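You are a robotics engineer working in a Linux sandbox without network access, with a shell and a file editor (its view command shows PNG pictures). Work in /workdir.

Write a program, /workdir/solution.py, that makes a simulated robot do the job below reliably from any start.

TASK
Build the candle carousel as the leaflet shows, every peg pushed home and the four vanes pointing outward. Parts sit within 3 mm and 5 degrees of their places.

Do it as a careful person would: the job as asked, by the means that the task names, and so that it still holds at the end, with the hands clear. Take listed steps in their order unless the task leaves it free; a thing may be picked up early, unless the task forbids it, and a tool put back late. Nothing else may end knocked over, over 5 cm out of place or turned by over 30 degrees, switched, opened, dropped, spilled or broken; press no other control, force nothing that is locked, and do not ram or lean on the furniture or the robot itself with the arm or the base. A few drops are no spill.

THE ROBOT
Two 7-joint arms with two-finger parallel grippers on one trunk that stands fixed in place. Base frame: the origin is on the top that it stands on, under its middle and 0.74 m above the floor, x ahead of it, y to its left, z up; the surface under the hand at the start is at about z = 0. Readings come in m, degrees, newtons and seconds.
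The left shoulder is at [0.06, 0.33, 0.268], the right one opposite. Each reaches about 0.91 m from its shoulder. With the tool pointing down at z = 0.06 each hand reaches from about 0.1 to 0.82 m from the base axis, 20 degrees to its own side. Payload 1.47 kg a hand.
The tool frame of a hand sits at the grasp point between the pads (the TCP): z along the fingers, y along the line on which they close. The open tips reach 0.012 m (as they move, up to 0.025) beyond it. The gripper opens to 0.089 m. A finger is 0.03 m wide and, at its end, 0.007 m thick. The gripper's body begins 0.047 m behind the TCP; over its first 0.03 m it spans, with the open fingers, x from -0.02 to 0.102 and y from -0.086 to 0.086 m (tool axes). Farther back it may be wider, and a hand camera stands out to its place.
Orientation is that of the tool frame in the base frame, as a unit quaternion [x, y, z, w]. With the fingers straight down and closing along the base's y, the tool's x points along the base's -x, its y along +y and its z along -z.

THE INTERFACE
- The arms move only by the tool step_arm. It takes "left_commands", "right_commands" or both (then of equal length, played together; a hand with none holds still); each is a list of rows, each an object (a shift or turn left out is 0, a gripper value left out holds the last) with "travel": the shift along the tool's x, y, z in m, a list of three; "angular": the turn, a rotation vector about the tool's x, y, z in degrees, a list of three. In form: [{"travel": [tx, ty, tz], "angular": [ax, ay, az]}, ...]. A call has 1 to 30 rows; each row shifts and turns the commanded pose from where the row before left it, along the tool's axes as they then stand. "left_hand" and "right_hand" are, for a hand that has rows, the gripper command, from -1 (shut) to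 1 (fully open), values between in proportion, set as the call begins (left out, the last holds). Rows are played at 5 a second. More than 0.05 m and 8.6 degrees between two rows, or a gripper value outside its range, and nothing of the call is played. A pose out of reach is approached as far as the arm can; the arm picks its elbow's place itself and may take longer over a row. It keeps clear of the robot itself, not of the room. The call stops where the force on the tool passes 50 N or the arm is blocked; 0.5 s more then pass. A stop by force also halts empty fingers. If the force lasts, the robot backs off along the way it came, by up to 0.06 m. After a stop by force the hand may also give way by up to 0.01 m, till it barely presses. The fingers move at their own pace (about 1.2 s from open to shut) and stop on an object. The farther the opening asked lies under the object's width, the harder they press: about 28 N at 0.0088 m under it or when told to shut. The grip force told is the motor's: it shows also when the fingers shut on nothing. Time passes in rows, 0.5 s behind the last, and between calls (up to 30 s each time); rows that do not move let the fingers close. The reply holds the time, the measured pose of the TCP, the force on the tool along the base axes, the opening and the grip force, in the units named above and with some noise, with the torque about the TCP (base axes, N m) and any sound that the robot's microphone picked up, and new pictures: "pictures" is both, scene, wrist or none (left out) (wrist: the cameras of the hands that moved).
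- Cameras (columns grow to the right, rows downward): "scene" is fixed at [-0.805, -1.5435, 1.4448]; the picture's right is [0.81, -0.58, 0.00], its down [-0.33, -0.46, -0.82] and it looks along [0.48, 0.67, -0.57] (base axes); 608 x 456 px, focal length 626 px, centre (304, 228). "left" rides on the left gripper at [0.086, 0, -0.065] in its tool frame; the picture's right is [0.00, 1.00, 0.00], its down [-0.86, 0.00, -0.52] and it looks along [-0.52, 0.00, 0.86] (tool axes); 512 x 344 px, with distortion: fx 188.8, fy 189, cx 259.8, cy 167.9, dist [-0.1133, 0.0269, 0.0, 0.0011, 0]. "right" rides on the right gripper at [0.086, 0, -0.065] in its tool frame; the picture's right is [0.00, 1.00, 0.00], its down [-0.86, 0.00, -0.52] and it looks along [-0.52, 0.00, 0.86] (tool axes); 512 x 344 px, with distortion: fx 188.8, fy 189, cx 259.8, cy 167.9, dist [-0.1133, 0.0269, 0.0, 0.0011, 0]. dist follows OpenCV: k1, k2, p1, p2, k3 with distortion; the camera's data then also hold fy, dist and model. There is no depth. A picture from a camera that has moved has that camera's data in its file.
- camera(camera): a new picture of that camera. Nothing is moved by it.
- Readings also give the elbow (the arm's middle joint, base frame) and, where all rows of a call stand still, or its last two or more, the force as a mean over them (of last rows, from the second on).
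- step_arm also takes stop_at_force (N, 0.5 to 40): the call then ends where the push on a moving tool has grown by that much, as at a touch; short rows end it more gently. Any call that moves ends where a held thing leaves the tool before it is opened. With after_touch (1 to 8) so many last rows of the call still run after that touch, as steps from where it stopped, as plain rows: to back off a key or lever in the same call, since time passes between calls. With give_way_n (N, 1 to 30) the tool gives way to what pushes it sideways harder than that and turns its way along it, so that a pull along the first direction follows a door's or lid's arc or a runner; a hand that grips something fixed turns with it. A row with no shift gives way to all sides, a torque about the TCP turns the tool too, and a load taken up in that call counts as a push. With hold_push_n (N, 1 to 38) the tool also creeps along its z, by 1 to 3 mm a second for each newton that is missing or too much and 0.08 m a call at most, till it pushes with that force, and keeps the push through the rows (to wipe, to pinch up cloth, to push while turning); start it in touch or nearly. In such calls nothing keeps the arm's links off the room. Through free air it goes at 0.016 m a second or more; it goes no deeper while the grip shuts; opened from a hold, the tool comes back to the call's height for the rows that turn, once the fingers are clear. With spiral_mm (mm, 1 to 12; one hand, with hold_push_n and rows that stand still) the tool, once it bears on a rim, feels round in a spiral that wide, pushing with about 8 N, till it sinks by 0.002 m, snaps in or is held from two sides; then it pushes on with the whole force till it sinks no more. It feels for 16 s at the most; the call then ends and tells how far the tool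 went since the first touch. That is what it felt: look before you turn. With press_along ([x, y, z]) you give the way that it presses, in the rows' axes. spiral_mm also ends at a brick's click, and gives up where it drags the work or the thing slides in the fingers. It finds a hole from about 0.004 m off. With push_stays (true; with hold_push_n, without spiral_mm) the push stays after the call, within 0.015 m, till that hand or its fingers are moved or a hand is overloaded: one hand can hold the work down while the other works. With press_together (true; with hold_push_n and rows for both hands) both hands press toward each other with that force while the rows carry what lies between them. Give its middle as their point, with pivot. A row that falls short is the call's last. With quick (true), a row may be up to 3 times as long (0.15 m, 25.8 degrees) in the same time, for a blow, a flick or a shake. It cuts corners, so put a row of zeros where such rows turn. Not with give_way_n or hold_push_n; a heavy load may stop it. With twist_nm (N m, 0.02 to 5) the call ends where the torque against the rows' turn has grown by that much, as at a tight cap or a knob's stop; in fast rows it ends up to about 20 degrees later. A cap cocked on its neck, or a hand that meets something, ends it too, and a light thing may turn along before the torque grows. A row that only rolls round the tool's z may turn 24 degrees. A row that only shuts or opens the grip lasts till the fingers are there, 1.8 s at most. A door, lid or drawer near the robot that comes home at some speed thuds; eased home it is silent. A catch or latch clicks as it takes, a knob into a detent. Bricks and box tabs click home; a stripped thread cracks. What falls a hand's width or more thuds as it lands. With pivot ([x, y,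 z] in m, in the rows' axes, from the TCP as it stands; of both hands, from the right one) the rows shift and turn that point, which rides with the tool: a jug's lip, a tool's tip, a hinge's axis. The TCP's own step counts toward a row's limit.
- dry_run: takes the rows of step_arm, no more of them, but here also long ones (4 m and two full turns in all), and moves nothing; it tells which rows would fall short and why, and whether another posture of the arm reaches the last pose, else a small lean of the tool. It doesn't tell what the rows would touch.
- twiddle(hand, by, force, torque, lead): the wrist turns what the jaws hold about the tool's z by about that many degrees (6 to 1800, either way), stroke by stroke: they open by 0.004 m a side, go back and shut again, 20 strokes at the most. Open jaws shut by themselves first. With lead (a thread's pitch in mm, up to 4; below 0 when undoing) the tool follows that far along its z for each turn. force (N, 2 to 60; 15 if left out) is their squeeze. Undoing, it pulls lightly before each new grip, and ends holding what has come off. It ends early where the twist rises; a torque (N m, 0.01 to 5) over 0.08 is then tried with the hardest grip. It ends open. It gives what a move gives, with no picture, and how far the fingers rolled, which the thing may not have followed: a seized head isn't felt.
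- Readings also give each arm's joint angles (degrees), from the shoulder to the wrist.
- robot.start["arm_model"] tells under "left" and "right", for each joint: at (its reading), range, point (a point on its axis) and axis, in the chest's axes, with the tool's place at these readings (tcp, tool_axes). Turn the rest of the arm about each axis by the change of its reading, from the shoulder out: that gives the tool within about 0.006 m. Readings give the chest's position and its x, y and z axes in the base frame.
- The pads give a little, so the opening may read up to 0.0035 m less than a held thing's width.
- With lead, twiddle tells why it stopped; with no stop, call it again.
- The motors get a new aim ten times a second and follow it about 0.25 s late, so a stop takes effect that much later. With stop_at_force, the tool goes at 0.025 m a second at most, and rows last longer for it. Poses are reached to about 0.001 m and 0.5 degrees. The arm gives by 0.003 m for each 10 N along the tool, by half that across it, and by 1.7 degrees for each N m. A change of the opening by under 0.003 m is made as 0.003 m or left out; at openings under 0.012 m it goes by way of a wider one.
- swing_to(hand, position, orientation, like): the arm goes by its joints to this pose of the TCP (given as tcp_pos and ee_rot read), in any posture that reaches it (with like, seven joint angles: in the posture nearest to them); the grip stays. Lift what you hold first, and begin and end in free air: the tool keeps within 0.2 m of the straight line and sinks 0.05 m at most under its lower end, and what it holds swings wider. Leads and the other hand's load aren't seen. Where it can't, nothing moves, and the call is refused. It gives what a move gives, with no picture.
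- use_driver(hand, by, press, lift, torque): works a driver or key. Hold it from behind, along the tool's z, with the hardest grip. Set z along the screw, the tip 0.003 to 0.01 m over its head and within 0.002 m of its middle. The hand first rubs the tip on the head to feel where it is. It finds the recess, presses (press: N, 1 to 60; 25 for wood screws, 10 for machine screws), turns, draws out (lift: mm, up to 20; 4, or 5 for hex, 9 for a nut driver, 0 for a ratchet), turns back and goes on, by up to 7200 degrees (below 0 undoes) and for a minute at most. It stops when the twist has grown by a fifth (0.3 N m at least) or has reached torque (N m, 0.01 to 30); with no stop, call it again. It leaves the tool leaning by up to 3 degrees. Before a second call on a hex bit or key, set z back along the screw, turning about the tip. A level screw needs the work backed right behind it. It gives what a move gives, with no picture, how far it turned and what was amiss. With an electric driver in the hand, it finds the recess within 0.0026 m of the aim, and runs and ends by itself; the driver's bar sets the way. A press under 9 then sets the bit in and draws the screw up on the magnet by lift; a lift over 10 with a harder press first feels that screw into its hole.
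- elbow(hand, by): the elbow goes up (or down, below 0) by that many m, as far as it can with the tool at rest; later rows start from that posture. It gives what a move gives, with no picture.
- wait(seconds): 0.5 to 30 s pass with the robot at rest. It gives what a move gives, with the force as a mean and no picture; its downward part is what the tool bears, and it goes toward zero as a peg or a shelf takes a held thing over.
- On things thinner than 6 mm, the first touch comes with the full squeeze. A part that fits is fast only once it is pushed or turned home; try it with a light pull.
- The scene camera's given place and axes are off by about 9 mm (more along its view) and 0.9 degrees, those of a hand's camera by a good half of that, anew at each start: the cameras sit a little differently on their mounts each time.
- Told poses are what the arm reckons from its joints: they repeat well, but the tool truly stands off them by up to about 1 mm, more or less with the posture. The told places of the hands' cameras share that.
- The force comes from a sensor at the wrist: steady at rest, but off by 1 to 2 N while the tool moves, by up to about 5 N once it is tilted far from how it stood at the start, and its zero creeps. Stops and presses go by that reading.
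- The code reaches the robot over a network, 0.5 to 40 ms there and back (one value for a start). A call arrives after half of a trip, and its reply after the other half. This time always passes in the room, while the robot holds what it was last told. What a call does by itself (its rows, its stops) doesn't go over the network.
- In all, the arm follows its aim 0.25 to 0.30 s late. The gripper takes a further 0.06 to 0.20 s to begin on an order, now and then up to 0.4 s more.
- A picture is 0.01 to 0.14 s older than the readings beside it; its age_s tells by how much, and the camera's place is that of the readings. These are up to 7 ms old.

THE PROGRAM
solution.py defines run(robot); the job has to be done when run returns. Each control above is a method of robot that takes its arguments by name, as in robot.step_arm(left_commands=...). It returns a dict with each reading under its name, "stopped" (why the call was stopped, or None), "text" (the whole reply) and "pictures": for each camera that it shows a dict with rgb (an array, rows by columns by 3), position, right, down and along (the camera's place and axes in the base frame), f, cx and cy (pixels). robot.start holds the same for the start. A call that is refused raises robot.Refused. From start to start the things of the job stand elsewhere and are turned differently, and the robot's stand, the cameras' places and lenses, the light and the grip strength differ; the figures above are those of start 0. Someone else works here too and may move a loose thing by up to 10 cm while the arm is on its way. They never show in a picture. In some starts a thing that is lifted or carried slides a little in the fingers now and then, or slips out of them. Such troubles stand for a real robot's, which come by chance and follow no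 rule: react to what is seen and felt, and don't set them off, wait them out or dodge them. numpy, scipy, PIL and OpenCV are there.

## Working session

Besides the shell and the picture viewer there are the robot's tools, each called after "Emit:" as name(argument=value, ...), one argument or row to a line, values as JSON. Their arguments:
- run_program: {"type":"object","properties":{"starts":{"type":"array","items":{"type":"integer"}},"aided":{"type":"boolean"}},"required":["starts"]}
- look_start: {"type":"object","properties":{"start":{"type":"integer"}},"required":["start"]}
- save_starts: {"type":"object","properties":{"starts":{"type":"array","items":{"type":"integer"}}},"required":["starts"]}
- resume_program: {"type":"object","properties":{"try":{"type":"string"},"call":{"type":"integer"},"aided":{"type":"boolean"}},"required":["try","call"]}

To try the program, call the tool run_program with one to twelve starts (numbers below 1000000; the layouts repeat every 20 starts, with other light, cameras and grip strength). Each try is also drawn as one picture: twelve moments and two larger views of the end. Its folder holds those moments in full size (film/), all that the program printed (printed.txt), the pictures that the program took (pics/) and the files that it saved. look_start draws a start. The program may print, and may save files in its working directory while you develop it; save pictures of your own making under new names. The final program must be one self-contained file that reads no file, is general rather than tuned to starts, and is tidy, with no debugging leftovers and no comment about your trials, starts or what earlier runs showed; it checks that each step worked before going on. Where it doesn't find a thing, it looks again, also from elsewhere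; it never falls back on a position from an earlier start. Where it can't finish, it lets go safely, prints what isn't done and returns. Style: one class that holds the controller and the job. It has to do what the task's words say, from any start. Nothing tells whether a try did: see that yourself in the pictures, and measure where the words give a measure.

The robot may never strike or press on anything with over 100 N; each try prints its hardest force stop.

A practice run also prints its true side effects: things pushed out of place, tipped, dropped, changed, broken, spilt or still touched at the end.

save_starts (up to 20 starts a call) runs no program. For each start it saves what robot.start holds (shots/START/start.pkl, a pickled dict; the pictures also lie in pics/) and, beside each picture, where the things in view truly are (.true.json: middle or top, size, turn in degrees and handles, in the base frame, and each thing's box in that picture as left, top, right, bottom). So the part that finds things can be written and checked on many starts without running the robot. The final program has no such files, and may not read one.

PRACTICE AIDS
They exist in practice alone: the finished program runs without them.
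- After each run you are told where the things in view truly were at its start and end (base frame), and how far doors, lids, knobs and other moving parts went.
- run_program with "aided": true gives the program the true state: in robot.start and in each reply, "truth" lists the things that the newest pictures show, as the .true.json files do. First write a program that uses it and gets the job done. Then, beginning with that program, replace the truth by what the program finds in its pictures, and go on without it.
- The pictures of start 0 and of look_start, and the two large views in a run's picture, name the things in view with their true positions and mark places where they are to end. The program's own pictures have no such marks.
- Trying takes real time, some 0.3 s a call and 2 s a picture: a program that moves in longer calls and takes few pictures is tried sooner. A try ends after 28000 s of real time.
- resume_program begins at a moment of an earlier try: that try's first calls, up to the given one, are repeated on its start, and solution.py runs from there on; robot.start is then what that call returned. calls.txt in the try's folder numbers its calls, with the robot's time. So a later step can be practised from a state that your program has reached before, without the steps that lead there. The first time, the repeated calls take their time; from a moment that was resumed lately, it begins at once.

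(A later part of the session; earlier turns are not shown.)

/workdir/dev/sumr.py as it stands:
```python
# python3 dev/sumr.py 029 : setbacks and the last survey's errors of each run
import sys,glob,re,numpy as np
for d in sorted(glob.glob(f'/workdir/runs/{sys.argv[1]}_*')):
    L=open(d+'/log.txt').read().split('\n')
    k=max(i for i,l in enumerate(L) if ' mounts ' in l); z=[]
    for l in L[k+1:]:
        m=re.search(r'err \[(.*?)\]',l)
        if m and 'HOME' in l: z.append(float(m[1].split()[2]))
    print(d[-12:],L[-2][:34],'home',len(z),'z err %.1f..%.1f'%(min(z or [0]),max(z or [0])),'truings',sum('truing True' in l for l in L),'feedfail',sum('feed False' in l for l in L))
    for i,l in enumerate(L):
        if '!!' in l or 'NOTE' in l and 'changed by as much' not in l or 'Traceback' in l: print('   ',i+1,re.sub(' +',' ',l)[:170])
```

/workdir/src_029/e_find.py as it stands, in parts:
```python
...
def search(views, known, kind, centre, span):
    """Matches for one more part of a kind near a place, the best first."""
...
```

Emit:
run_program(
  starts=[360,361,364,365,367,371,372,374,377,378],
  aided=true,
)

```text
start 360: the program ran to its end; ended at 1536 s after 1009 calls; force stops 0; side effects: none; picture: runs/032_start360/film.png
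truly, at the start (base frame, m): carousel base middle [0.275, -0.025, 0.028], turned -90.0 degrees; tree spindle middle [0.32, 0.115, 0.102], turned -90.0 degrees; turned pillar middle [0.315, 0.19, 0.082], turned -90.0 degrees; turned pillar middle [0.315, 0.245, 0.082], turned -90.0 degrees; yoke bar middle [0.395, 0.165, 0.02], turned -90.0 degrees; rotor hub middle [0.39, -0.14, 0.022], turned -90.0 degrees; wooden vane middle [0.055, -0.196, 0.012], turned 22.0 degrees; wooden vane middle [0.275, -0.253, 0.028], turned -90.0 degrees; wooden vane middle [0.335, -0.253, 0.028], turned -90.0 degrees; wooden vane middle [0.395, -0.253, 0.028], turned -90.0 degrees; carousel candle middle [0.23, 0.115, 0.05], turned -90.0 degrees; carousel candle middle [0.23, 0.16, 0.05], turned -90.0 degrees; carousel candle middle [0.23, 0.205, 0.05], turned -90.0 degrees; carousel candle middle [0.23, 0.25, 0.05], turned -90.0 degrees; leaflet middle [0.556, -0.207, 0.133], turned -90.0 degrees; yellow t-shirt middle [0.574, 0.136, 0.035], its own corners (two of the hem, then the upper outer ends) [[0.598, 0.076, 0.001], [0.551, 0.127, 0.001], [0.585, 0.242, 0.001], [0.613, 0.161, 0.001]], the middle of its top edge [0.595, 0.152, 0.077], 17% lying open
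truly, at the end (base frame, m): carousel base middle [0.275, -0.025, 0.028], turned -90.0 degrees; tree spindle middle [0.275, -0.025, 0.118], turned -120.0 degrees; turned pillar middle [0.275, -0.075, 0.098], turned -104.0 degrees; turned pillar middle [0.275, 0.025, 0.098], turned 15.0 degrees; yoke bar middle [0.275, -0.025, 0.161], turned -90.0 degrees; rotor hub middle [0.275, -0.025, 0.193], turned 135.0 degrees; wooden vane middle [0.318, 0.018, 0.203], turned 45.0 degrees; wooden vane middle [0.232, 0.018, 0.203], turned 135.0 degrees; wooden vane middle [0.232, -0.068, 0.203], turned -135.0 degrees; wooden vane middle [0.318, -0.068, 0.203], turned -45.0 degrees; carousel candle middle [0.223, -0.069, 0.066], turned -105.0 degrees; carousel candle middle [0.327, 0.019, 0.066], turned 30.0 degrees; carousel candle middle [0.223, 0.019, 0.066], turned 135.0 degrees; carousel candle middle [0.327, -0.069, 0.066], turned -60.0 degrees
Setback: the left arm: stopped in row 8 (left hand): the force on the tool changed by as much as was asked; the commanded pose now lies on the row's line, as far along as the tool got.
Setback: the left arm: stopped in row 1 (right hand): the held thing left the tool; the commanded pose is now the measured one.
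Setback: the vane is not seen in the fingers.
Setback: the vane is not seen in the fingers.
Setback: the vane had to be put down.
The carousel is built.

start 361: the program ran to its end; ended at 1172 s after 807 calls; force stops 0; side effects: none; picture: runs/032_start361/film.png
truly, at the start (base frame, m): carousel base middle [0.234, -0.039, 0.028], turned 107.0 degrees; tree spindle middle [0.32, 0.115, 0.102], turned -90.0 degrees; turned pillar middle [0.315, 0.19, 0.082], turned -90.0 degrees; turned pillar middle [0.315, 0.245, 0.082], turned -90.0 degrees; yoke bar middle [0.395, 0.165, 0.02], turned -90.0 degrees; rotor hub middle [0.402, -0.067, 0.022], turned 7.0 degrees; wooden vane middle [0.173, -0.248, 0.024], turned 111.0 degrees; wooden vane middle [0.275, -0.253, 0.028], turned -90.0 degrees; wooden vane middle [0.335, -0.253, 0.028], turned -90.0 degrees; wooden vane middle [0.395, -0.253, 0.028], turned -90.0 degrees; carousel candle middle [0.23, 0.115, 0.05], turned -90.0 degrees; carousel candle middle [0.23, 0.16, 0.05], turned -90.0 degrees; carousel candle middle [0.23, 0.205, 0.05], turned -90.0 degrees; carousel candle middle [0.23, 0.25, 0.05], turned -90.0 degrees; yellow t-shirt middle [0.574, 0.136, 0.035], its own corners (two of the hem, then the upper outer ends) [[0.598, 0.076, 0.001], [0.551, 0.127, 0.001], [0.585, 0.242, 0.001], [0.613, 0.16, 0.001]], the middle of its top edge [0.595, 0.152, 0.077], 17% lying open; leaflet middle [0.55, -0.225, 0.133], turned -90.0 degrees
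truly, at the end (base frame, m): carousel base middle [0.234, -0.039, 0.028], turned 107.0 degrees; tree spindle middle [0.234, -0.039, 0.118], turned -118.0 degrees; turned pillar middle [0.249, -0.087, 0.098], turned -73.0 degrees; turned pillar middle [0.22, 0.008, 0.098], turned 3.0 degrees; yoke bar middle [0.234, -0.039, 0.161], turned -73.0 degrees; rotor hub middle [0.234, -0.039, 0.193], turned 63.0 degrees; wooden vane middle [0.262, 0.015, 0.203], turned 63.0 degrees; wooden vane middle [0.18, -0.011, 0.203], turned 153.0 degrees; wooden vane middle [0.206, -0.093, 0.203], turned -117.0 degrees; wooden vane middle [0.288, -0.067, 0.203], turned -27.0 degrees; carousel candle middle [0.271, 0.018, 0.066], turned -148.0 degrees; carousel candle middle [0.197, -0.097, 0.066], turned -178.0 degrees; carousel candle middle [0.297, -0.066, 0.066], turned -28.0 degrees
Setback: the vane is not home.
The carousel is built.

start 364: the program ran to its end; ended at 1240 s after 869 calls; force stops 0; side effects: none; picture: runs/032_start364/film.png
truly, at the start (base frame, m): carousel base middle [0.325, 0.025, 0.028], turned -90.0 degrees; tree spindle middle [0.37, 0.165, 0.102], turned -90.0 degrees; turned pillar middle [0.365, 0.24, 0.082], turned -90.0 degrees; turned pillar middle [0.365, 0.295, 0.082], turned -90.0 degrees; yoke bar middle [0.46, 0.182, 0.02], turned 75.0 degrees; rotor hub middle [0.44, -0.09, 0.022], turned -90.0 degrees; wooden vane middle [0.162, -0.206, 0.017], turned 171.0 degrees; wooden vane middle [0.325, -0.203, 0.028], turned -90.0 degrees; wooden vane middle [0.385, -0.203, 0.028], turned -90.0 degrees; wooden vane middle [0.339, -0.12, 0.024], turned -174.0 degrees; carousel candle middle [0.28, 0.165, 0.05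], turned -90.0 degrees; carousel candle middle [0.28, 0.21, 0.05], turned -90.0 degrees; carousel candle middle [0.28, 0.255, 0.05], turned -90.0 degrees; carousel candle middle [0.28, 0.3, 0.05], turned -90.0 degrees; yellow t-shirt middle [0.624, 0.186, 0.035], its own corners (two of the hem, then the upper outer ends) [[0.648, 0.126, 0.001], [0.601, 0.177, 0.001], [0.635, 0.292, 0.001], [0.663, 0.211, 0.001]], the middle of its top edge [0.645, 0.202, 0.077], 17% lying open; leaflet middle [0.6, -0.175, 0.133], turned -90.0 degrees
truly, at the end (base frame, m): carousel base middle [0.325, 0.025, 0.028], turned -90.0 degrees; tree spindle middle [0.325, 0.025, 0.118], turned -120.0 degrees; turned pillar middle [0.325, -0.025, 0.098], turned -104.0 degrees; turned pillar middle [0.325, 0.075, 0.098], turned 0.0 degrees; yoke bar middle [0.325, 0.025, 0.161], turned 90.0 degrees; rotor hub middle [0.326, 0.025, 0.193], turned 135.0 degrees; wooden vane middle [0.369, 0.068, 0.202], turned 45.0 degrees; wooden vane middle [0.283, -0.018, 0.203], turned -135.0 degrees; wooden vane middle [0.369, -0.018, 0.203], turned -45.0 degrees; wooden vane middle [0.283, 0.068, 0.203], turned 135.0 degrees; carousel candle middle [0.273, -0.019, 0.066], turned 3.0 degrees; carousel candle middle [0.377, 0.069, 0.066], turned 29.0 degrees; carousel candle middle [0.273, 0.069, 0.066], turned 135.0 degrees
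The carousel is built.

start 365: the program ran to its end; ended at 1157 s after 810 calls; force stops 0; side effects: none; picture: runs/032_start365/film.png
truly, at the start (base frame, m): carousel base middle [0.325, 0.025, 0.028], turned -90.0 degrees; tree spindle middle [0.37, 0.165, 0.102], turned -90.0 degrees; turned pillar middle [0.365, 0.24, 0.082], turned -90.0 degrees; turned pillar middle [0.365, 0.295, 0.082], turned -90.0 degrees; yoke bar middle [0.445, 0.215, 0.02], turned -90.0 degrees; rotor hub middle [0.44, -0.09, 0.022], turned -90.0 degrees; wooden vane middle [0.134, -0.174, 0.011], turned 141.0 degrees; wooden vane middle [0.325, -0.203, 0.028], turned -90.0 degrees; wooden vane middle [0.385, -0.203, 0.028], turned -90.0 degrees; wooden vane middle [0.445, -0.203, 0.028], turned -90.0 degrees; carousel candle middle [0.28, 0.165, 0.05], turned -90.0 degrees; carousel candle middle [0.28, 0.21, 0.05], turned -90.0 degrees; carousel candle middle [0.28, 0.255, 0.05], turned -90.0 degrees; carousel candle middle [0.28, 0.3, 0.05], turned -90.0 degrees; leaflet middle [0.6, -0.175, 0.133], turned -90.0 degrees; parts board middle [0.34, 0.025, 0.014], turned -90.0 degrees
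truly, at the end (base frame, m): carousel base middle [0.325, 0.025, 0.028], turned -90.0 degrees; tree spindle middle [0.325, 0.025, 0.118], turned -121.0 degrees; turned pillar middle [0.325, -0.025, 0.098], turned -104.0 degrees; turned pillar middle [0.325, 0.075, 0.098], turned 0.0 degrees; yoke bar middle [0.325, 0.025, 0.161], turned -90.0 degrees; rotor hub middle [0.325, 0.025, 0.193], turned 135.0 degrees; wooden vane middle [0.368, 0.068, 0.203], turned 45.0 degrees; wooden vane middle [0.282, 0.068, 0.202], turned 135.0 degrees; wooden vane middle [0.282, -0.018, 0.203], turned -135.0 degrees; wooden vane middle [0.368, -0.018, 0.203], turned -45.0 degrees; carousel candle middle [0.273, -0.019, 0.066], turned 15.0 degrees; carousel candle middle [0.378, 0.069, 0.066], turned 30.0 degrees; carousel candle middle [0.273, 0.069, 0.066], turned 135.0 degrees
The carousel is built.

start 367: the program ran to its end; ended at 1214 s after 820 calls; force stops 0; side effects: none; picture: runs/032_start367/film.png
truly, at the start (base frame, m): carousel base middle [0.276, 0.013, 0.028], turned -35.0 degrees; tree spindle middle [0.345, 0.183, 0.102], turned -97.0 degrees; turned pillar middle [0.365, 0.24, 0.082], turned -90.0 degrees; turned pillar middle [0.365, 0.295, 0.082], turned -90.0 degrees; yoke bar middle [0.431, 0.244, 0.02], turned 78.0 degrees; rotor hub middle [0.44, -0.09, 0.022], turned -90.0 degrees; wooden vane middle [0.202, -0.21, 0.015], turned -63.0 degrees; wooden vane middle [0.325, -0.203, 0.028], turned -90.0 degrees; wooden vane middle [0.385, -0.203, 0.028], turned -90.0 degrees; wooden vane middle [0.445, -0.203, 0.028], turned -90.0 degrees; carousel candle middle [0.28, 0.165, 0.05], turned -90.0 degrees; carousel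 candle middle [0.28, 0.21, 0.05], turned -90.0 degrees; carousel candle middle [0.28, 0.255, 0.05], turned -90.0 degrees; carousel candle middle [0.28, 0.3, 0.05], turned -90.0 degrees; leaflet middle [0.6, -0.175, 0.133], turned -90.0 degrees; parts board middle [0.34, 0.025, 0.014], turned -90.0 degrees
truly, at the end (base frame, m): carousel base middle [0.276, 0.013, 0.028], turned -35.0 degrees; tree spindle middle [0.276, 0.013, 0.118], turned -125.0 degrees; turned pillar middle [0.317, -0.016, 0.098], turned -35.0 degrees; turned pillar middle [0.235, 0.042, 0.098], turned 85.0 degrees; yoke bar middle [0.276, 0.013, 0.161], turned 145.0 degrees; rotor hub middle [0.276, 0.013, 0.193], turned -171.0 degrees; wooden vane middle [0.216, 0.003, 0.203], turned -171.0 degrees; wooden vane middle [0.266, 0.073, 0.203], turned 99.0 degrees; wooden vane middle [0.336, 0.023, 0.203], turned 9.0 degrees; wooden vane middle [0.286, -0.047, 0.203], turned -81.0 degrees; carousel candle middle [0.21, -0.004, 0.066], turned 175.0 degrees; carousel candle middle [0.342, 0.031, 0.066], turned -5.0 degrees; carousel candle middle [0.27, 0.081, 0.066], turned 40.0 degrees; carousel candle middle [0.282, -0.055, 0.066], turned 159.0 degrees
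The carousel is built.

start 371: the program ran to its end; ended at 1287 s after 899 calls; force stops 0; side effects: none; picture: runs/032_start371/film.png
truly, at the start (base frame, m): carousel base middle [0.304, -0.005, 0.028], turned 20.0 degrees; tree spindle middle [0.37, 0.165, 0.102], turned -90.0 degrees; turned pillar middle [0.365, 0.24, 0.082], turned -90.0 degrees; turned pillar middle [0.365, 0.295, 0.082], turned -90.0 degrees; yoke bar middle [0.445, 0.215, 0.02], turned -90.0 degrees; rotor hub middle [0.469, 0.089, 0.022], turned -87.0 degrees; wooden vane middle [0.213, -0.187, 0.024], turned -94.0 degrees; wooden vane middle [0.325, -0.203, 0.028], turned -90.0 degrees; wooden vane middle [0.385, -0.203, 0.028], turned -90.0 degrees; wooden vane middle [0.445, -0.203, 0.028], turned -90.0 degrees; carousel candle middle [0.28, 0.165, 0.05], turned -90.0 degrees; carousel candle middle [0.28, 0.21, 0.05], turned -90.0 degrees; carousel candle middle [0.28, 0.255, 0.05], turned -90.0 degrees; carousel candle middle [0.28, 0.3, 0.05], turned -90.0 degrees; leaflet middle [0.6, -0.175, 0.133], turned -90.0 degrees; parts board middle [0.34, 0.025, 0.014], turned -90.0 degrees
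truly, at the end (base frame, m): carousel base middle [0.304, -0.005, 0.028], turned 20.0 degrees; tree spindle middle [0.304, -0.005, 0.118], turned -130.0 degrees; turned pillar middle [0.257, -0.021, 0.098], turned 155.0 degrees; turned pillar middle [0.351, 0.012, 0.098], turned -41.0 degrees; yoke bar middle [0.304, -0.004, 0.161], turned 20.0 degrees; rotor hub middle [0.304, -0.004, 0.193], turned 64.0 degrees; wooden vane middle [0.331, 0.05, 0.203], turned 64.0 degrees; wooden vane middle [0.25, 0.022, 0.203], turned 154.0 degrees; wooden vane middle [0.277, -0.059, 0.203], turned -116.0 degrees; wooden vane middle [0.359, -0.031, 0.203], turned -26.0 degrees; carousel candle middle [0.328, 0.059, 0.066], turned 109.0 degrees; carousel candle middle [0.28, -0.068, 0.066], turned -115.0 degrees; carousel candle middle [0.363, -0.039, 0.066], turned -86.0 degrees; carousel candle middle [0.245, 0.029, 0.066], turned 81.0 degrees
The carousel is built.

start 372: the program ran to its end; ended at 1310 s after 900 calls; force stops 0; side effects: none; picture: runs/032_start372/film.png
truly, at the start (base frame, m): carousel base middle [0.325, 0.025, 0.028], turned -90.0 degrees; tree spindle middle [0.356, 0.183, 0.102], turned -176.0 degrees; turned pillar middle [0.365, 0.24, 0.082], turned -90.0 degrees; turned pillar middle [0.365, 0.295, 0.082], turned -90.0 degrees; yoke bar middle [0.465, 0.134, 0.02], turned 94.0 degrees; rotor hub middle [0.44, -0.09, 0.022], turned -90.0 degrees; wooden vane middle [0.18, -0.245, 0.018], turned 139.0 degrees; wooden vane middle [0.324, -0.115, 0.024], turned -180.0 degrees; wooden vane middle [0.385, -0.203, 0.028], turned -90.0 degrees; wooden vane middle [0.445, -0.203, 0.028], turned -90.0 degrees; carousel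 candle middle [0.28, 0.165, 0.05], turned -90.0 degrees; carousel candle middle [0.28, 0.21, 0.05], turned -90.0 degrees; carousel candle middle [0.28, 0.255, 0.05], turned -90.0 degrees; carousel candle middle [0.28, 0.3, 0.05], turned -90.0 degrees; leaflet middle [0.6, -0.175, 0.133], turned -90.0 degrees; parts board middle [0.34, 0.025, 0.014], turned -90.0 degrees
truly, at the end (base frame, m): carousel base middle [0.325, 0.025, 0.028], turned -90.0 degrees; tree spindle middle [0.325, 0.025, 0.118], turned 150.0 degrees; turned pillar middle [0.326, -0.025, 0.098], turned -104.0 degrees; turned pillar middle [0.325, 0.075, 0.098], turned 0.0 degrees; yoke bar middle [0.326, 0.025, 0.161], turned 90.0 degrees; rotor hub middle [0.326, 0.025, 0.193], turned 135.0 degrees; wooden vane middle [0.368, 0.068, 0.203], turned 45.0 degrees; wooden vane middle [0.282, 0.068, 0.203], turned 135.0 degrees; wooden vane middle [0.283, -0.018, 0.203], turned -135.0 degrees; wooden vane middle [0.369, -0.017, 0.203], turned -45.0 degrees; carousel candle middle [0.273, -0.019, 0.066], turned 15.0 degrees; carousel candle middle [0.377, 0.069, 0.066], turned 30.0 degrees; carousel candle middle [0.273, 0.068, 0.066], turned 134.0 degrees; carousel candle middle [0.378, -0.019, 0.066], turned -75.0 degrees
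The carousel is built.

start 374: the program ran to its end; ended at 1174 s after 824 calls; force stops 0; side effects: none; picture: runs/032_start374/film.png
truly, at the start (base frame, m): carousel base middle [0.275, -0.025, 0.028], turned -90.0 degrees; tree spindle middle [0.32, 0.115, 0.102], turned -90.0 degrees; turned pillar middle [0.315, 0.19, 0.082], turned -90.0 degrees; turned pillar middle [0.315, 0.245, 0.082], turned -90.0 degrees; yoke bar middle [0.428, 0.1, 0.02], turned 93.0 degrees; rotor hub middle [0.39, -0.14, 0.022], turned -90.0 degrees; wooden vane middle [0.189, -0.233, 0.024], turned -19.0 degrees; wooden vane middle [0.263, -0.138, 0.024], turned -12.0 degrees; wooden vane middle [0.335, -0.253, 0.028], turned -90.0 degrees; wooden vane middle [0.395, -0.253, 0.028], turned -90.0 degrees; carousel candle middle [0.23, 0.115, 0.05], turned -90.0 degrees; carousel candle middle [0.23, 0.16, 0.05], turned -90.0 degrees; carousel candle middle [0.23, 0.205, 0.05], turned -90.0 degrees; carousel candle middle [0.23, 0.25, 0.05], turned -90.0 degrees; leaflet middle [0.55, -0.225, 0.133], turned -90.0 degrees; yellow t-shirt middle [0.574, 0.136, 0.035], its own corners (two of the hem, then the upper outer ends) [[0.598, 0.076, 0.001], [0.551, 0.127, 0.001], [0.585, 0.242, 0.001], [0.613, 0.16, 0.001]], the middle of its top edge [0.595, 0.152, 0.077], 17% lying open
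truly, at the end (base frame, m): carousel base middle [0.275, -0.025, 0.028], turned -90.0 degrees; tree spindle middle [0.275, -0.025, 0.118], turned -121.0 degrees; turned pillar middle [0.275, -0.075, 0.098], turned -90.0 degrees; turned pillar middle [0.275, 0.025, 0.098], turned 15.0 degrees; yoke bar middle [0.275, -0.025, 0.161], turned 90.0 degrees; rotor hub middle [0.275, -0.025, 0.193], turned 135.0 degrees; wooden vane middle [0.319, 0.017, 0.203], turned 45.0 degrees; wooden vane middle [0.233, 0.018, 0.203], turned 135.0 degrees; wooden vane middle [0.232, -0.068, 0.203], turned -135.0 degrees; wooden vane middle [0.318, -0.069, 0.203], turned -45.0 degrees; carousel candle middle [0.223, -0.069, 0.066], turned -105.0 degrees; carousel candle middle [0.327, 0.019, 0.066], turned 30.0 degrees; carousel candle middle [0.223, 0.018, 0.066], turned 150.0 degrees; carousel candle middle [0.327, -0.069, 0.066], turned -60.0 degrees
The carousel is built.

start 377: the program ran to its end; ended at 2522 s after 1769 calls; force stops 0; side effects: none; picture: runs/032_start377/film.png
truly, at the start (base frame, m): carousel base middle [0.25, -0.091, 0.028], turned -94.0 degrees; tree spindle middle [0.286, 0.122, 0.102], turned -110.0 degrees; turned pillar middle [0.315, 0.19, 0.082], turned -90.0 degrees; turned pillar middle [0.315, 0.245, 0.082], turned -90.0 degrees; yoke bar middle [0.395, 0.165, 0.02], turned -90.0 degrees; rotor hub middle [0.407, -0.048, 0.022], turned 91.0 degrees; wooden vane middle [0.185, -0.283, 0.024], turned 121.0 degrees; wooden vane middle [0.275, -0.253, 0.028], turned -90.0 degrees; wooden vane middle [0.335, -0.253, 0.028], turned -90.0 degrees; wooden vane middle [0.415, -0.231, 0.024], turned 83.0 degrees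; carousel candle middle [0.23, 0.115, 0.05], turned -90.0 degrees; carousel candle middle [0.23, 0.16, 0.05], turned -90.0 degrees; carousel candle middle [0.23, 0.205, 0.05], turned -90.0 degrees; carousel candle middle [0.23, 0.25, 0.05], turned -90.0 degrees; leaflet middle [0.55, -0.225, 0.133], turned -90.0 degrees; yellow t-shirt middle [0.574, 0.136, 0.035], its own corners (two of the hem, then the upper outer ends) [[0.598, 0.076, 0.001], [0.551, 0.127, 0.001], [0.585, 0.242, 0.001], [0.613, 0.16, 0.001]], the middle of its top edge [0.595, 0.152, 0.077], 17% lying open
truly, at the end (base frame, m): carousel base middle [0.25, -0.091, 0.028], turned -94.0 degrees; tree spindle middle [0.25, -0.091, 0.118], turned -142.0 degrees; turned pillar middle [0.254, -0.041, 0.098], turned 26.0 degrees; turned pillar middle [0.247, -0.141, 0.098], turned -151.0 degrees; yoke bar middle [0.25, -0.091, 0.161], turned -94.0 degrees; rotor hub middle [0.25, -0.091, 0.193], turned -49.0 degrees; wooden vane middle [0.296, -0.051, 0.203], turned 41.0 degrees; wooden vane middle [0.205, -0.131, 0.203], turned -139.0 degrees; wooden vane middle [0.21, -0.045, 0.203], turned 131.0 degrees; wooden vane middle [0.29, -0.137, 0.203], turned -49.0 degrees; carousel candle middle [0.195, -0.131, 0.066], turned -154.0 degrees; carousel candle middle [0.306, -0.051, 0.066], turned -4.0 degrees; carousel candle middle [0.299, -0.138, 0.066], turned 40.0 degrees; carousel candle middle [0.201, -0.044, 0.066], turned 146.0 degrees
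Setback: the vane does not go into its seat.
Setback: the vane does not go into its seat.
Setback: the vane does not go into its seat.
Setback: the vane had to be put down.
Setback: the vane does not go into its seat.
The carousel is built.

start 378: the program ran to its end; ended at 1288 s after 872 calls; force stops 0; side effects: none; picture: runs/032_start378/film.png
truly, at the start (base frame, m): carousel base middle [0.31, -0.01, 0.028], turned -95.0 degrees; tree spindle middle [0.384, 0.151, 0.102], turned -90.0 degrees; turned pillar middle [0.379, 0.226, 0.082], turned -90.0 degrees; turned pillar middle [0.379, 0.281, 0.082], turned -90.0 degrees; yoke bar middle [0.459, 0.201, 0.02], turned -90.0 degrees; rotor hub middle [0.471, -0.026, 0.022], turned 179.0 degrees; wooden vane middle [0.176, -0.176, 0.012], turned 86.0 degrees; wooden vane middle [0.339, -0.217, 0.028], turned -90.0 degrees; wooden vane middle [0.399, -0.217, 0.028], turned -90.0 degrees; wooden vane middle [0.459, -0.217, 0.028], turned -90.0 degrees; carousel candle middle [0.294, 0.151, 0.05], turned -90.0 degrees; carousel candle middle [0.294, 0.196, 0.05], turned -90.0 degrees; carousel candle middle [0.294, 0.241, 0.05], turned -90.0 degrees; carousel candle middle [0.294, 0.286, 0.05], turned -90.0 degrees; leaflet middle [0.601, -0.175, 0.133], turned -90.0 degrees; parts board middle [0.354, 0.011, 0.014], turned -90.0 degrees
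truly, at the end (base frame, m): carousel base middle [0.31, -0.01, 0.028], turned -95.0 degrees; tree spindle middle [0.31, -0.01, 0.118], turned -110.0 degrees; turned pillar middle [0.314, 0.039, 0.098], turned -5.0 degrees; yoke bar middle [0.31, -0.011, 0.161], turned -95.0 degrees; rotor hub middle [0.31, -0.01, 0.193], turned 40.0 degrees; wooden vane middle [0.357, 0.029, 0.203], turned 40.0 degrees; wooden vane middle [0.271, 0.036, 0.203], turned 130.0 degrees; wooden vane middle [0.264, -0.05, 0.203], turned -140.0 degrees; wooden vane middle [0.35, -0.057, 0.203], turned -50.0 degrees; carousel candle middle [0.255, -0.05, 0.066], turned -155.0 degrees; carousel candle middle [0.262, 0.038, 0.066], turned 175.0 degrees; carousel candle middle [0.366, 0.029, 0.066], turned -20.0 degrees; carousel candle middle [0.359, -0.058, 0.066], turned -65.0 degrees
The carousel is built.
```

```bash
cd /workdir && python3 dev/sumr.py 032 | grep -v "out of reach, approached as far as the arm can: row 1$"; python3 - <<'EOF'
import glob,re,numpy as np
for d in sorted(glob.glob('/workdir/runs/032_*')):
    E=[];J=[]
    for l in open(d+'/log.txt'):
        m=re.search(r' el \[(.*?)\] \[(.*?)\]',l)
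        if m: E.append(list(map(int,m[1].split()))); J.append(list(map(int,m[2].split())))
    E=np.array(E);J=np.array(J)
    print(d[-3:],'elbow min',E.min(0),'max',E.max(0),'J',J.min(0),J.max(0))
EOF
```

```text
032_start360 1536.4 194.2  end calls 1009 views home 13 z err 0.7..1.9 truings 1 feedfail 0
    255 1057.8 119.4 !! take RuntimeError("the left arm: stopped in row 8 (left hand): the force on the tool changed by as much as was asked; the commanded pose now lies on the r
    257 1064.1 119.4 NOTE heard: thud
    258 1065.6 119.4 NOTE stopped in row 1 (right hand): the held thing left the tool; the commanded pose is now the measured one
    260 1065.6 119.4 !! survey RuntimeError('the left arm: stopped in row 1 (right hand): the held thing left the tool; the commanded pose is now the measured one')
    309 1100.3 126.1 !! sight_load RuntimeError('the vane is not seen in the fingers')
    358 1136.3 133.2 !! sight_load RuntimeError('the vane is not seen in the fingers')
    407 1190.4 139.4 !! deliver RuntimeError('the vane had to be put down')
032_start361 1172.0 140.6  end calls 807 views  home 13 z err -0.1..1.3 truings 0 feedfail 0
    262 1107.1 128.5 !! seat RuntimeError('the vane is not home')
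032_start364 1240.4 148.4  end calls 869 views  home 13 z err -0.5..1.7 truings 0 feedfail 0
032_start365 1157.0 131.2  end calls 810 views  home 13 z err -0.6..1.6 truings 0 feedfail 0
032_start367 1214.0 142.7  end calls 820 views  home 13 z err -0.3..1.7 truings 1 feedfail 0
032_start371 1287.4 173.3  end calls 899 views  home 13 z err -0.3..1.1 truings 1 feedfail 0
032_start372 1310.3 174.6  end calls 900 views  home 13 z err 0.0..1.2 truings 1 feedfail 0
032_start374 1173.5 147.3  end calls 824 views  home 13 z err 0.2..1.7 truings 0 feedfail 0
032_start377 2522.1 295.7  end calls 1769 views home 13 z err 0.3..1.0 truings 1 feedfail 12
    215  928.8 138.8 !! seat RuntimeError('the vane does not go into its seat')
    259 1076.4 154.6 !! seat RuntimeError('the vane does not go into its seat')
    300 1223.8 172.3 !! seat RuntimeError('the vane does not go into its seat')
    325 1296.0 185.0 !! deliver RuntimeError('the vane had to be put down')
    390 2073.0 230.0 !! seat RuntimeError('the vane does not go into its seat')
032_start378 1287.5 148.0  end calls 872 views  home 13 z err 0.1..1.7 truings 1 feedfail 0
360 elbow min [-178 -613  291] max [235 571 566] J [ -23  -86  -86  108  -40   25 -142] [121  22  53 178  97 110 124]
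361 elbow min [-203 -454  349] max [144 581 566] J [ -44  -80  -54  115  -22   40 -164] [ 87  19  60 174  68 108 125]
364 elbow min [-202 -417  364] max [185 543 566] J [ -43  -78  -47  108  -20   33 -163] [ 87  18  88 167  66 108 118]
365 elbow min [-203 -483  363] max [190 424 565] J [ -43  -78 -111  108  -28   32 -144] [144  19  60 171  85 108 116]
367 elbow min [-190 -527  428] max [130 490 566] J [ -32  -68  -51  116  -23   37 -145] [ 98   9  54 168  29  95 133]
371 elbow min [-198 -480  396] max [171 478 566] J [ -38  -71  -55  100  -46   10 -150] [ 90  22  60 176  51 104 118]
372 elbow min [-204 -452  364] max [193 545 566] J [ -43  -78  -53  108  -19   32 -166] [ 85  20  60 168  61 108 109]
374 elbow min [-199 -503  414] max [178 572 566] J [ -39  -70  -84  109  -46    1 -148] [114  21  56 171  58  92 130]
377 elbow min [-205 -506  387] max [135 547 565] J [ -48  -74  -57  110  -23   31 -162] [ 93  15  61 177  62 105 128]
378 elbow min [-202 -455  363] max [165 611 566] J [ -44  -78  -59  103  -31   34 -168] [100  20  60 161  68 107 137]
```

```bash
cd /workdir && sed -n 236,262p runs/032_start360/log.txt | cut -c1-330; echo; sed -n 188,216p runs/032_start377/log.txt | cut -c1-420
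```

```text
 996.8 113.5    look 68 right [290 -47 290] yaw -46 tilt 2 el [  32 -394  557] [ 60 -24  -8 130  -4  72 -80]
 996.8 114.2    sight base [274 -24  28] yaw 90 tilt 0.2 err [-1.0  0.7 -0.5] true -90/0.0 sc 0.62 n 129 c 0.91 ; spindle [274 -25 118] yaw -122 tilt 0.5 err [-1.4  0.3  0.0] true -120/0.0 sc 0.81 n 39 c 0.86 ; hub [274 -25 193] yaw -136 tilt 1.4 err [-0.2  0.7 -0.1] true 134/1.0 sc 0.73 n 112 c 0.96
 996.8 114.4   seated vane [316 -70 203] yaw -47 tilt 2.9 err [-0.4  0.5 -0.3] true -46/3.0 sc 0.75 n 95 c 0.96
 996.8 114.4  == pick vane call 714
1003.4 115.2   plan ('right', '[  93 -196   39] yaw -138 tilt 46', 'site', [70.0, -10.0, 1.0], 'w', 1.6, 13.6, 'ho', 1, 'cost 49.5') dry 91
1014.1 115.4     look 69 right [ 127 -220   81] yaw -138 tilt 46 el [ -22 -368  552] [ 17 -28 -13 175  23  71 -43]
1025.6 116.4    took w 2.4 F [-0.4 -0.2  0.5]
1029.8 116.6   look 70 right [  93 -197  100] yaw -138 tilt 46 el [ -30 -613  291] [ 62 -86 -86 178 -40  86  22]
1029.8 117.1   load vane [  56 -202   80] yaw 25 tilt 76.3 err [ 1.8 -6.2  8.1] true 21/77.0 sc 0.82 n 34 c 0.67 moved [-2.6  0.4 -5.7  0.3 -6.7  0.9]
1029.8 117.1  == deliver right call 738
1031.3 117.3   look 71 right [  93 -197  100] yaw -138 tilt 46 el [ -30 -613  291] [ 62 -86 -86 178 -40  86  22]
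1031.3 117.8   load vane [  56 -203   82] yaw 26 tilt 76.2 err [ 1.9 -7.3  9.7] true 21/77.0 sc 0.89 n 31 c 0.70 moved [-0.2  0.1 -0.6  0.3 -2.5  0.4]
1031.3 118.3   meeting ('[400   0 330] yaw -149 tilt 57', '[328  26 309] yaw 12 tilt 57', 'cost 18.4 27.3')
1039.0 118.5   look 72 right [399   0 331] yaw -149 tilt 57 el [ 235 -523  412] [121 -63 -74 122  -9  55  13]
1039.0 119.0   load vane [364  17 301] yaw 7 tilt 56.3 err [-4.6 -6.6  1.9] true -1/56.0 sc 0.91 n 31 c 0.66 moved [-1.6  0.1  6.0  0.0  5.2  0.0]
1050.3 119.3     look 73 left [306  83 337] yaw 7 tilt 56 el [-34 571 415] [  63  -69  -29  169   -7   25 -141]
1050.3 119.4     unconvincing vane [364  23 302] yaw 9 tilt 56.8 err [-5.3 -0.6  2.5] true -1/56.0 sc 0.33 n 103 c 0.66
1057.8 119.4     NOTE stopped in row 8 (left hand): the force on the tool changed by as much as was asked; the commanded pose now lies on the row's line, as far along as the tool got
1057.8 119.4     STOP call 760 left_tcp_pos=[0.325, 0.04, 0.307] left_ee_rot=[0.031, 0.881, -0.432, 0.192] left_ft_force=[-1.4, 0.6, 0.6] left_moment=[0.07, -0.05, 0.15] left_gripper_width=0.03 left_joint angles=[71.4, -53.9, -34.0, 167.9, -6.4, 8.5, -141.7] left_elbow=[0.02, 0.539, 0.476]
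1057.8 119.4    !! take RuntimeError("the left arm: stopped in row 8 (left hand): the force on the tool changed by as much as was asked; the commanded pose now lies on the row's line, as far along as the tool got")
1060.0 119.4  survey
1064.1 119.4   NOTE heard: thud
1065.6 119.4   NOTE stopped in row 1 (right hand): the held thing left the tool; the commanded pose is now the measured one
1065.6 119.4   STOP call 765 left_tcp_pos=[0.306, 0.086, 0.341] left_ee_rot=[0.031, 0.882, -0.43, 0.19] left_ft_force=[-0.9, -0.6, -0.3] left_moment=[0.05, -0.06, 0.14] left_gripper_width=0.03 left_joint angles=[63.2, -70.1, -29.8, 168.0, -7.5, 26.5, -140.7] left_elbow=[-0.034, 0.574, 0.411]
1065.6 119.4  !! survey RuntimeError('the left arm: stopped in row 1 (right hand): the held thing left the tool; the commanded pose is now the measured one')
1065.6 119.4  survey
1072.6 119.6   look 74 left [246 108 268] yaw 45 tilt 15 el [ -9 455 529] [ 56 -38 -14 144   7  74 -92]

 797.2 130.2   seated hub [252 -94 194] yaw 131 tilt 1.0 err [ 0.9 -2.6  0.9] true -49/1.0 sc 0.88 n 256 c 0.96
 797.2 130.2  == pick vane call 550
 804.4 130.9   plan ('right', '[ 277 -227   60] yaw -89 tilt 33', 'site', [10.0, 0.0, 6.0], 'w', 12, 30, 'ho', 0, 'cost 27.2') dry 81
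 812.3 130.9     residual [2.1 0.2]
 814.8 131.0     look 54 right [ 276 -263  110] yaw -89 tilt 33 el [-118 -484  450] [ 30 -57 -57 176 -16  49 -87]
 823.3 132.0    took w 12.0 F [-0.6  0.2  0.7]
 827.4 132.1   look 55 right [ 274 -229  120] yaw -89 tilt 36 el [-104 -506  444] [ 36 -59 -57 177 -14  47 -83]
 827.4 132.9   load vane [ 275 -255   87] yaw -89 tilt 5.9 err [-0.0 -3.4 -1.0] true -90/6.0 sc 0.36 n 9 c 0.95 moved [-0.0  0.0 -0.0  0.0  0.0  0.0]
 827.4 132.9  == deliver right call 570
 829.0 133.0   look 56 right [ 274 -229  120] yaw -89 tilt 36 el [-104 -506  444] [ 36 -59 -57 177 -14  47 -83]
 829.0 133.7   load vane [ 275 -255   87] yaw -89 tilt 5.9 err [-0.0 -3.4 -1.1] true -90/6.0 sc 0.32 n 9 c 0.94 moved [-0.0  0.0 -0.0  0.0  0.0  0.0]
 829.0 133.7   seat [233 -70 235] yaw 131 tilt 30 cost 4.8
 839.6 133.9    look 57 right [235 -71 261] yaw 131 tilt 30 el [-156 -265  463] [ -5 -54  61 133  15  82  88]
 839.6 134.3    load vane [215 -49 226] yaw 131 tilt 1.7 err [ 0.4 -1.0 -6.5] true 131/1.0 sc 0.77 n 17 c 0.98 moved [-2.1  0.0  4.5 -0.0  1.5  0.0]
 839.6 134.9    sight base [253 -96  28] yaw 87 tilt 0.1 err [ 3.0 -4.6 -0.4] true -94/0.0 sc 0.59 n 158 c 0.90 ; spindle [252 -95 118] yaw -18 tilt 0.5 err [ 2.3 -4.2  0.1] true -139/0.0 sc 0.32 n 6 c 0.88 ; hub [252 -94 194] yaw 131 tilt 0.1 err [ 1.6 -3.0  0.6] true -49/0.0 sc 0.85 n 186 c 0.96
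 842.4 135.0    look 58 right [232 -70 266] yaw 131 tilt 28 el [-158 -271  462] [ -4 -54  59 134  16  82  88]
 842.4 135.6    load vane [212 -47 231] yaw 131 tilt 0.1 err [-0.3 -1.4 -7.1] true 131/2.0 sc 0.80 n 17 c 0.98 moved [ 0.0  0.0  0.0 -0.0 -0.0  0.0]
 842.4 136.1    sight base [253 -96  28] yaw 87 tilt 0.1 err [ 3.0 -4.6 -0.3] true -94/0.0 sc 0.54 n 164 c 0.90 ; spindle [252 -95 118] yaw -18 tilt 0.5 err [ 2.4 -4.0  0.2] true -139/0.0 sc 0.30 n 7 c 0.88 ; hub [251 -94 194] yaw 130 tilt 0.2 err [ 1.4 -2.8  0.5] true -49/0.0 sc 0.82 n 195 c 0.96
 868.9 136.2    feed False [2:0.0,0.1]
 873.0 136.3    look 59 right [232 -70 266] yaw 130 tilt 28 el [-157 -270  462] [ -4 -54  59 133  16  82  88]
 873.0 137.1    load vane [212 -47 231] yaw 130 tilt 0.1 err [ 0.4 -1.3 -7.1] true 130/2.0 sc 0.80 n 17 c 0.98 moved [-0.0 -0.0 -0.0  0.0  0.0 -0.0]
 873.0 137.6    sight base [253 -95  28] yaw 86 tilt 0.1 err [ 2.9 -3.9 -0.1] true -94/0.0 sc 0.53 n 164 c 0.90 ; spindle [252 -94 118] yaw -19 tilt 0.4 err [ 2.5 -3.5  0.4] true -139/0.0 sc 0.19 n 5 c 0.88 ; hub [251 -94 194] yaw 129 tilt 0.2 err [ 1.4 -3.0  0.7] true -50/0.0 sc 0.81 n 196 c 0.96
 898.5 137.7    feed False [1:0.1,-0.1]
 902.6 137.8    look 60 right [232 -71 266] yaw 129 tilt 29 el [-156 -269  463] [ -4 -54  60 133  15  83  89]
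 902.6 138.2    load vane [213 -47 231] yaw 129 tilt 0.2 err [-0.2 -1.3 -6.8] true 129/2.0 sc 0.80 n 17 c 0.98 moved [-0.0  0.0  0.0 -0.0 -0.0  0.0]
 902.6 138.8    sight base [252 -95  28] yaw 86 tilt 0.1 err [ 2.4 -4.3 -0.2] true -94/0.0 sc 0.54 n 163 c 0.90 ; spindle [252 -95 118] yaw -19 tilt 0.5 err [ 0.6 -3.1  0.3] true -139/0.0 sc 0.41 n 9 c 0.88 ; hub [252 -95 194] yaw 130 tilt 0.3 err [ 1.2 -3.1  0.6] true -50/1.0 sc 0.82 n 197 c 0.96
 925.5 138.8    feed False [1:0.1,0.1]
 928.8 138.8   !! seat RuntimeError('the vane does not go into its seat')
 928.8 138.8  survey
```

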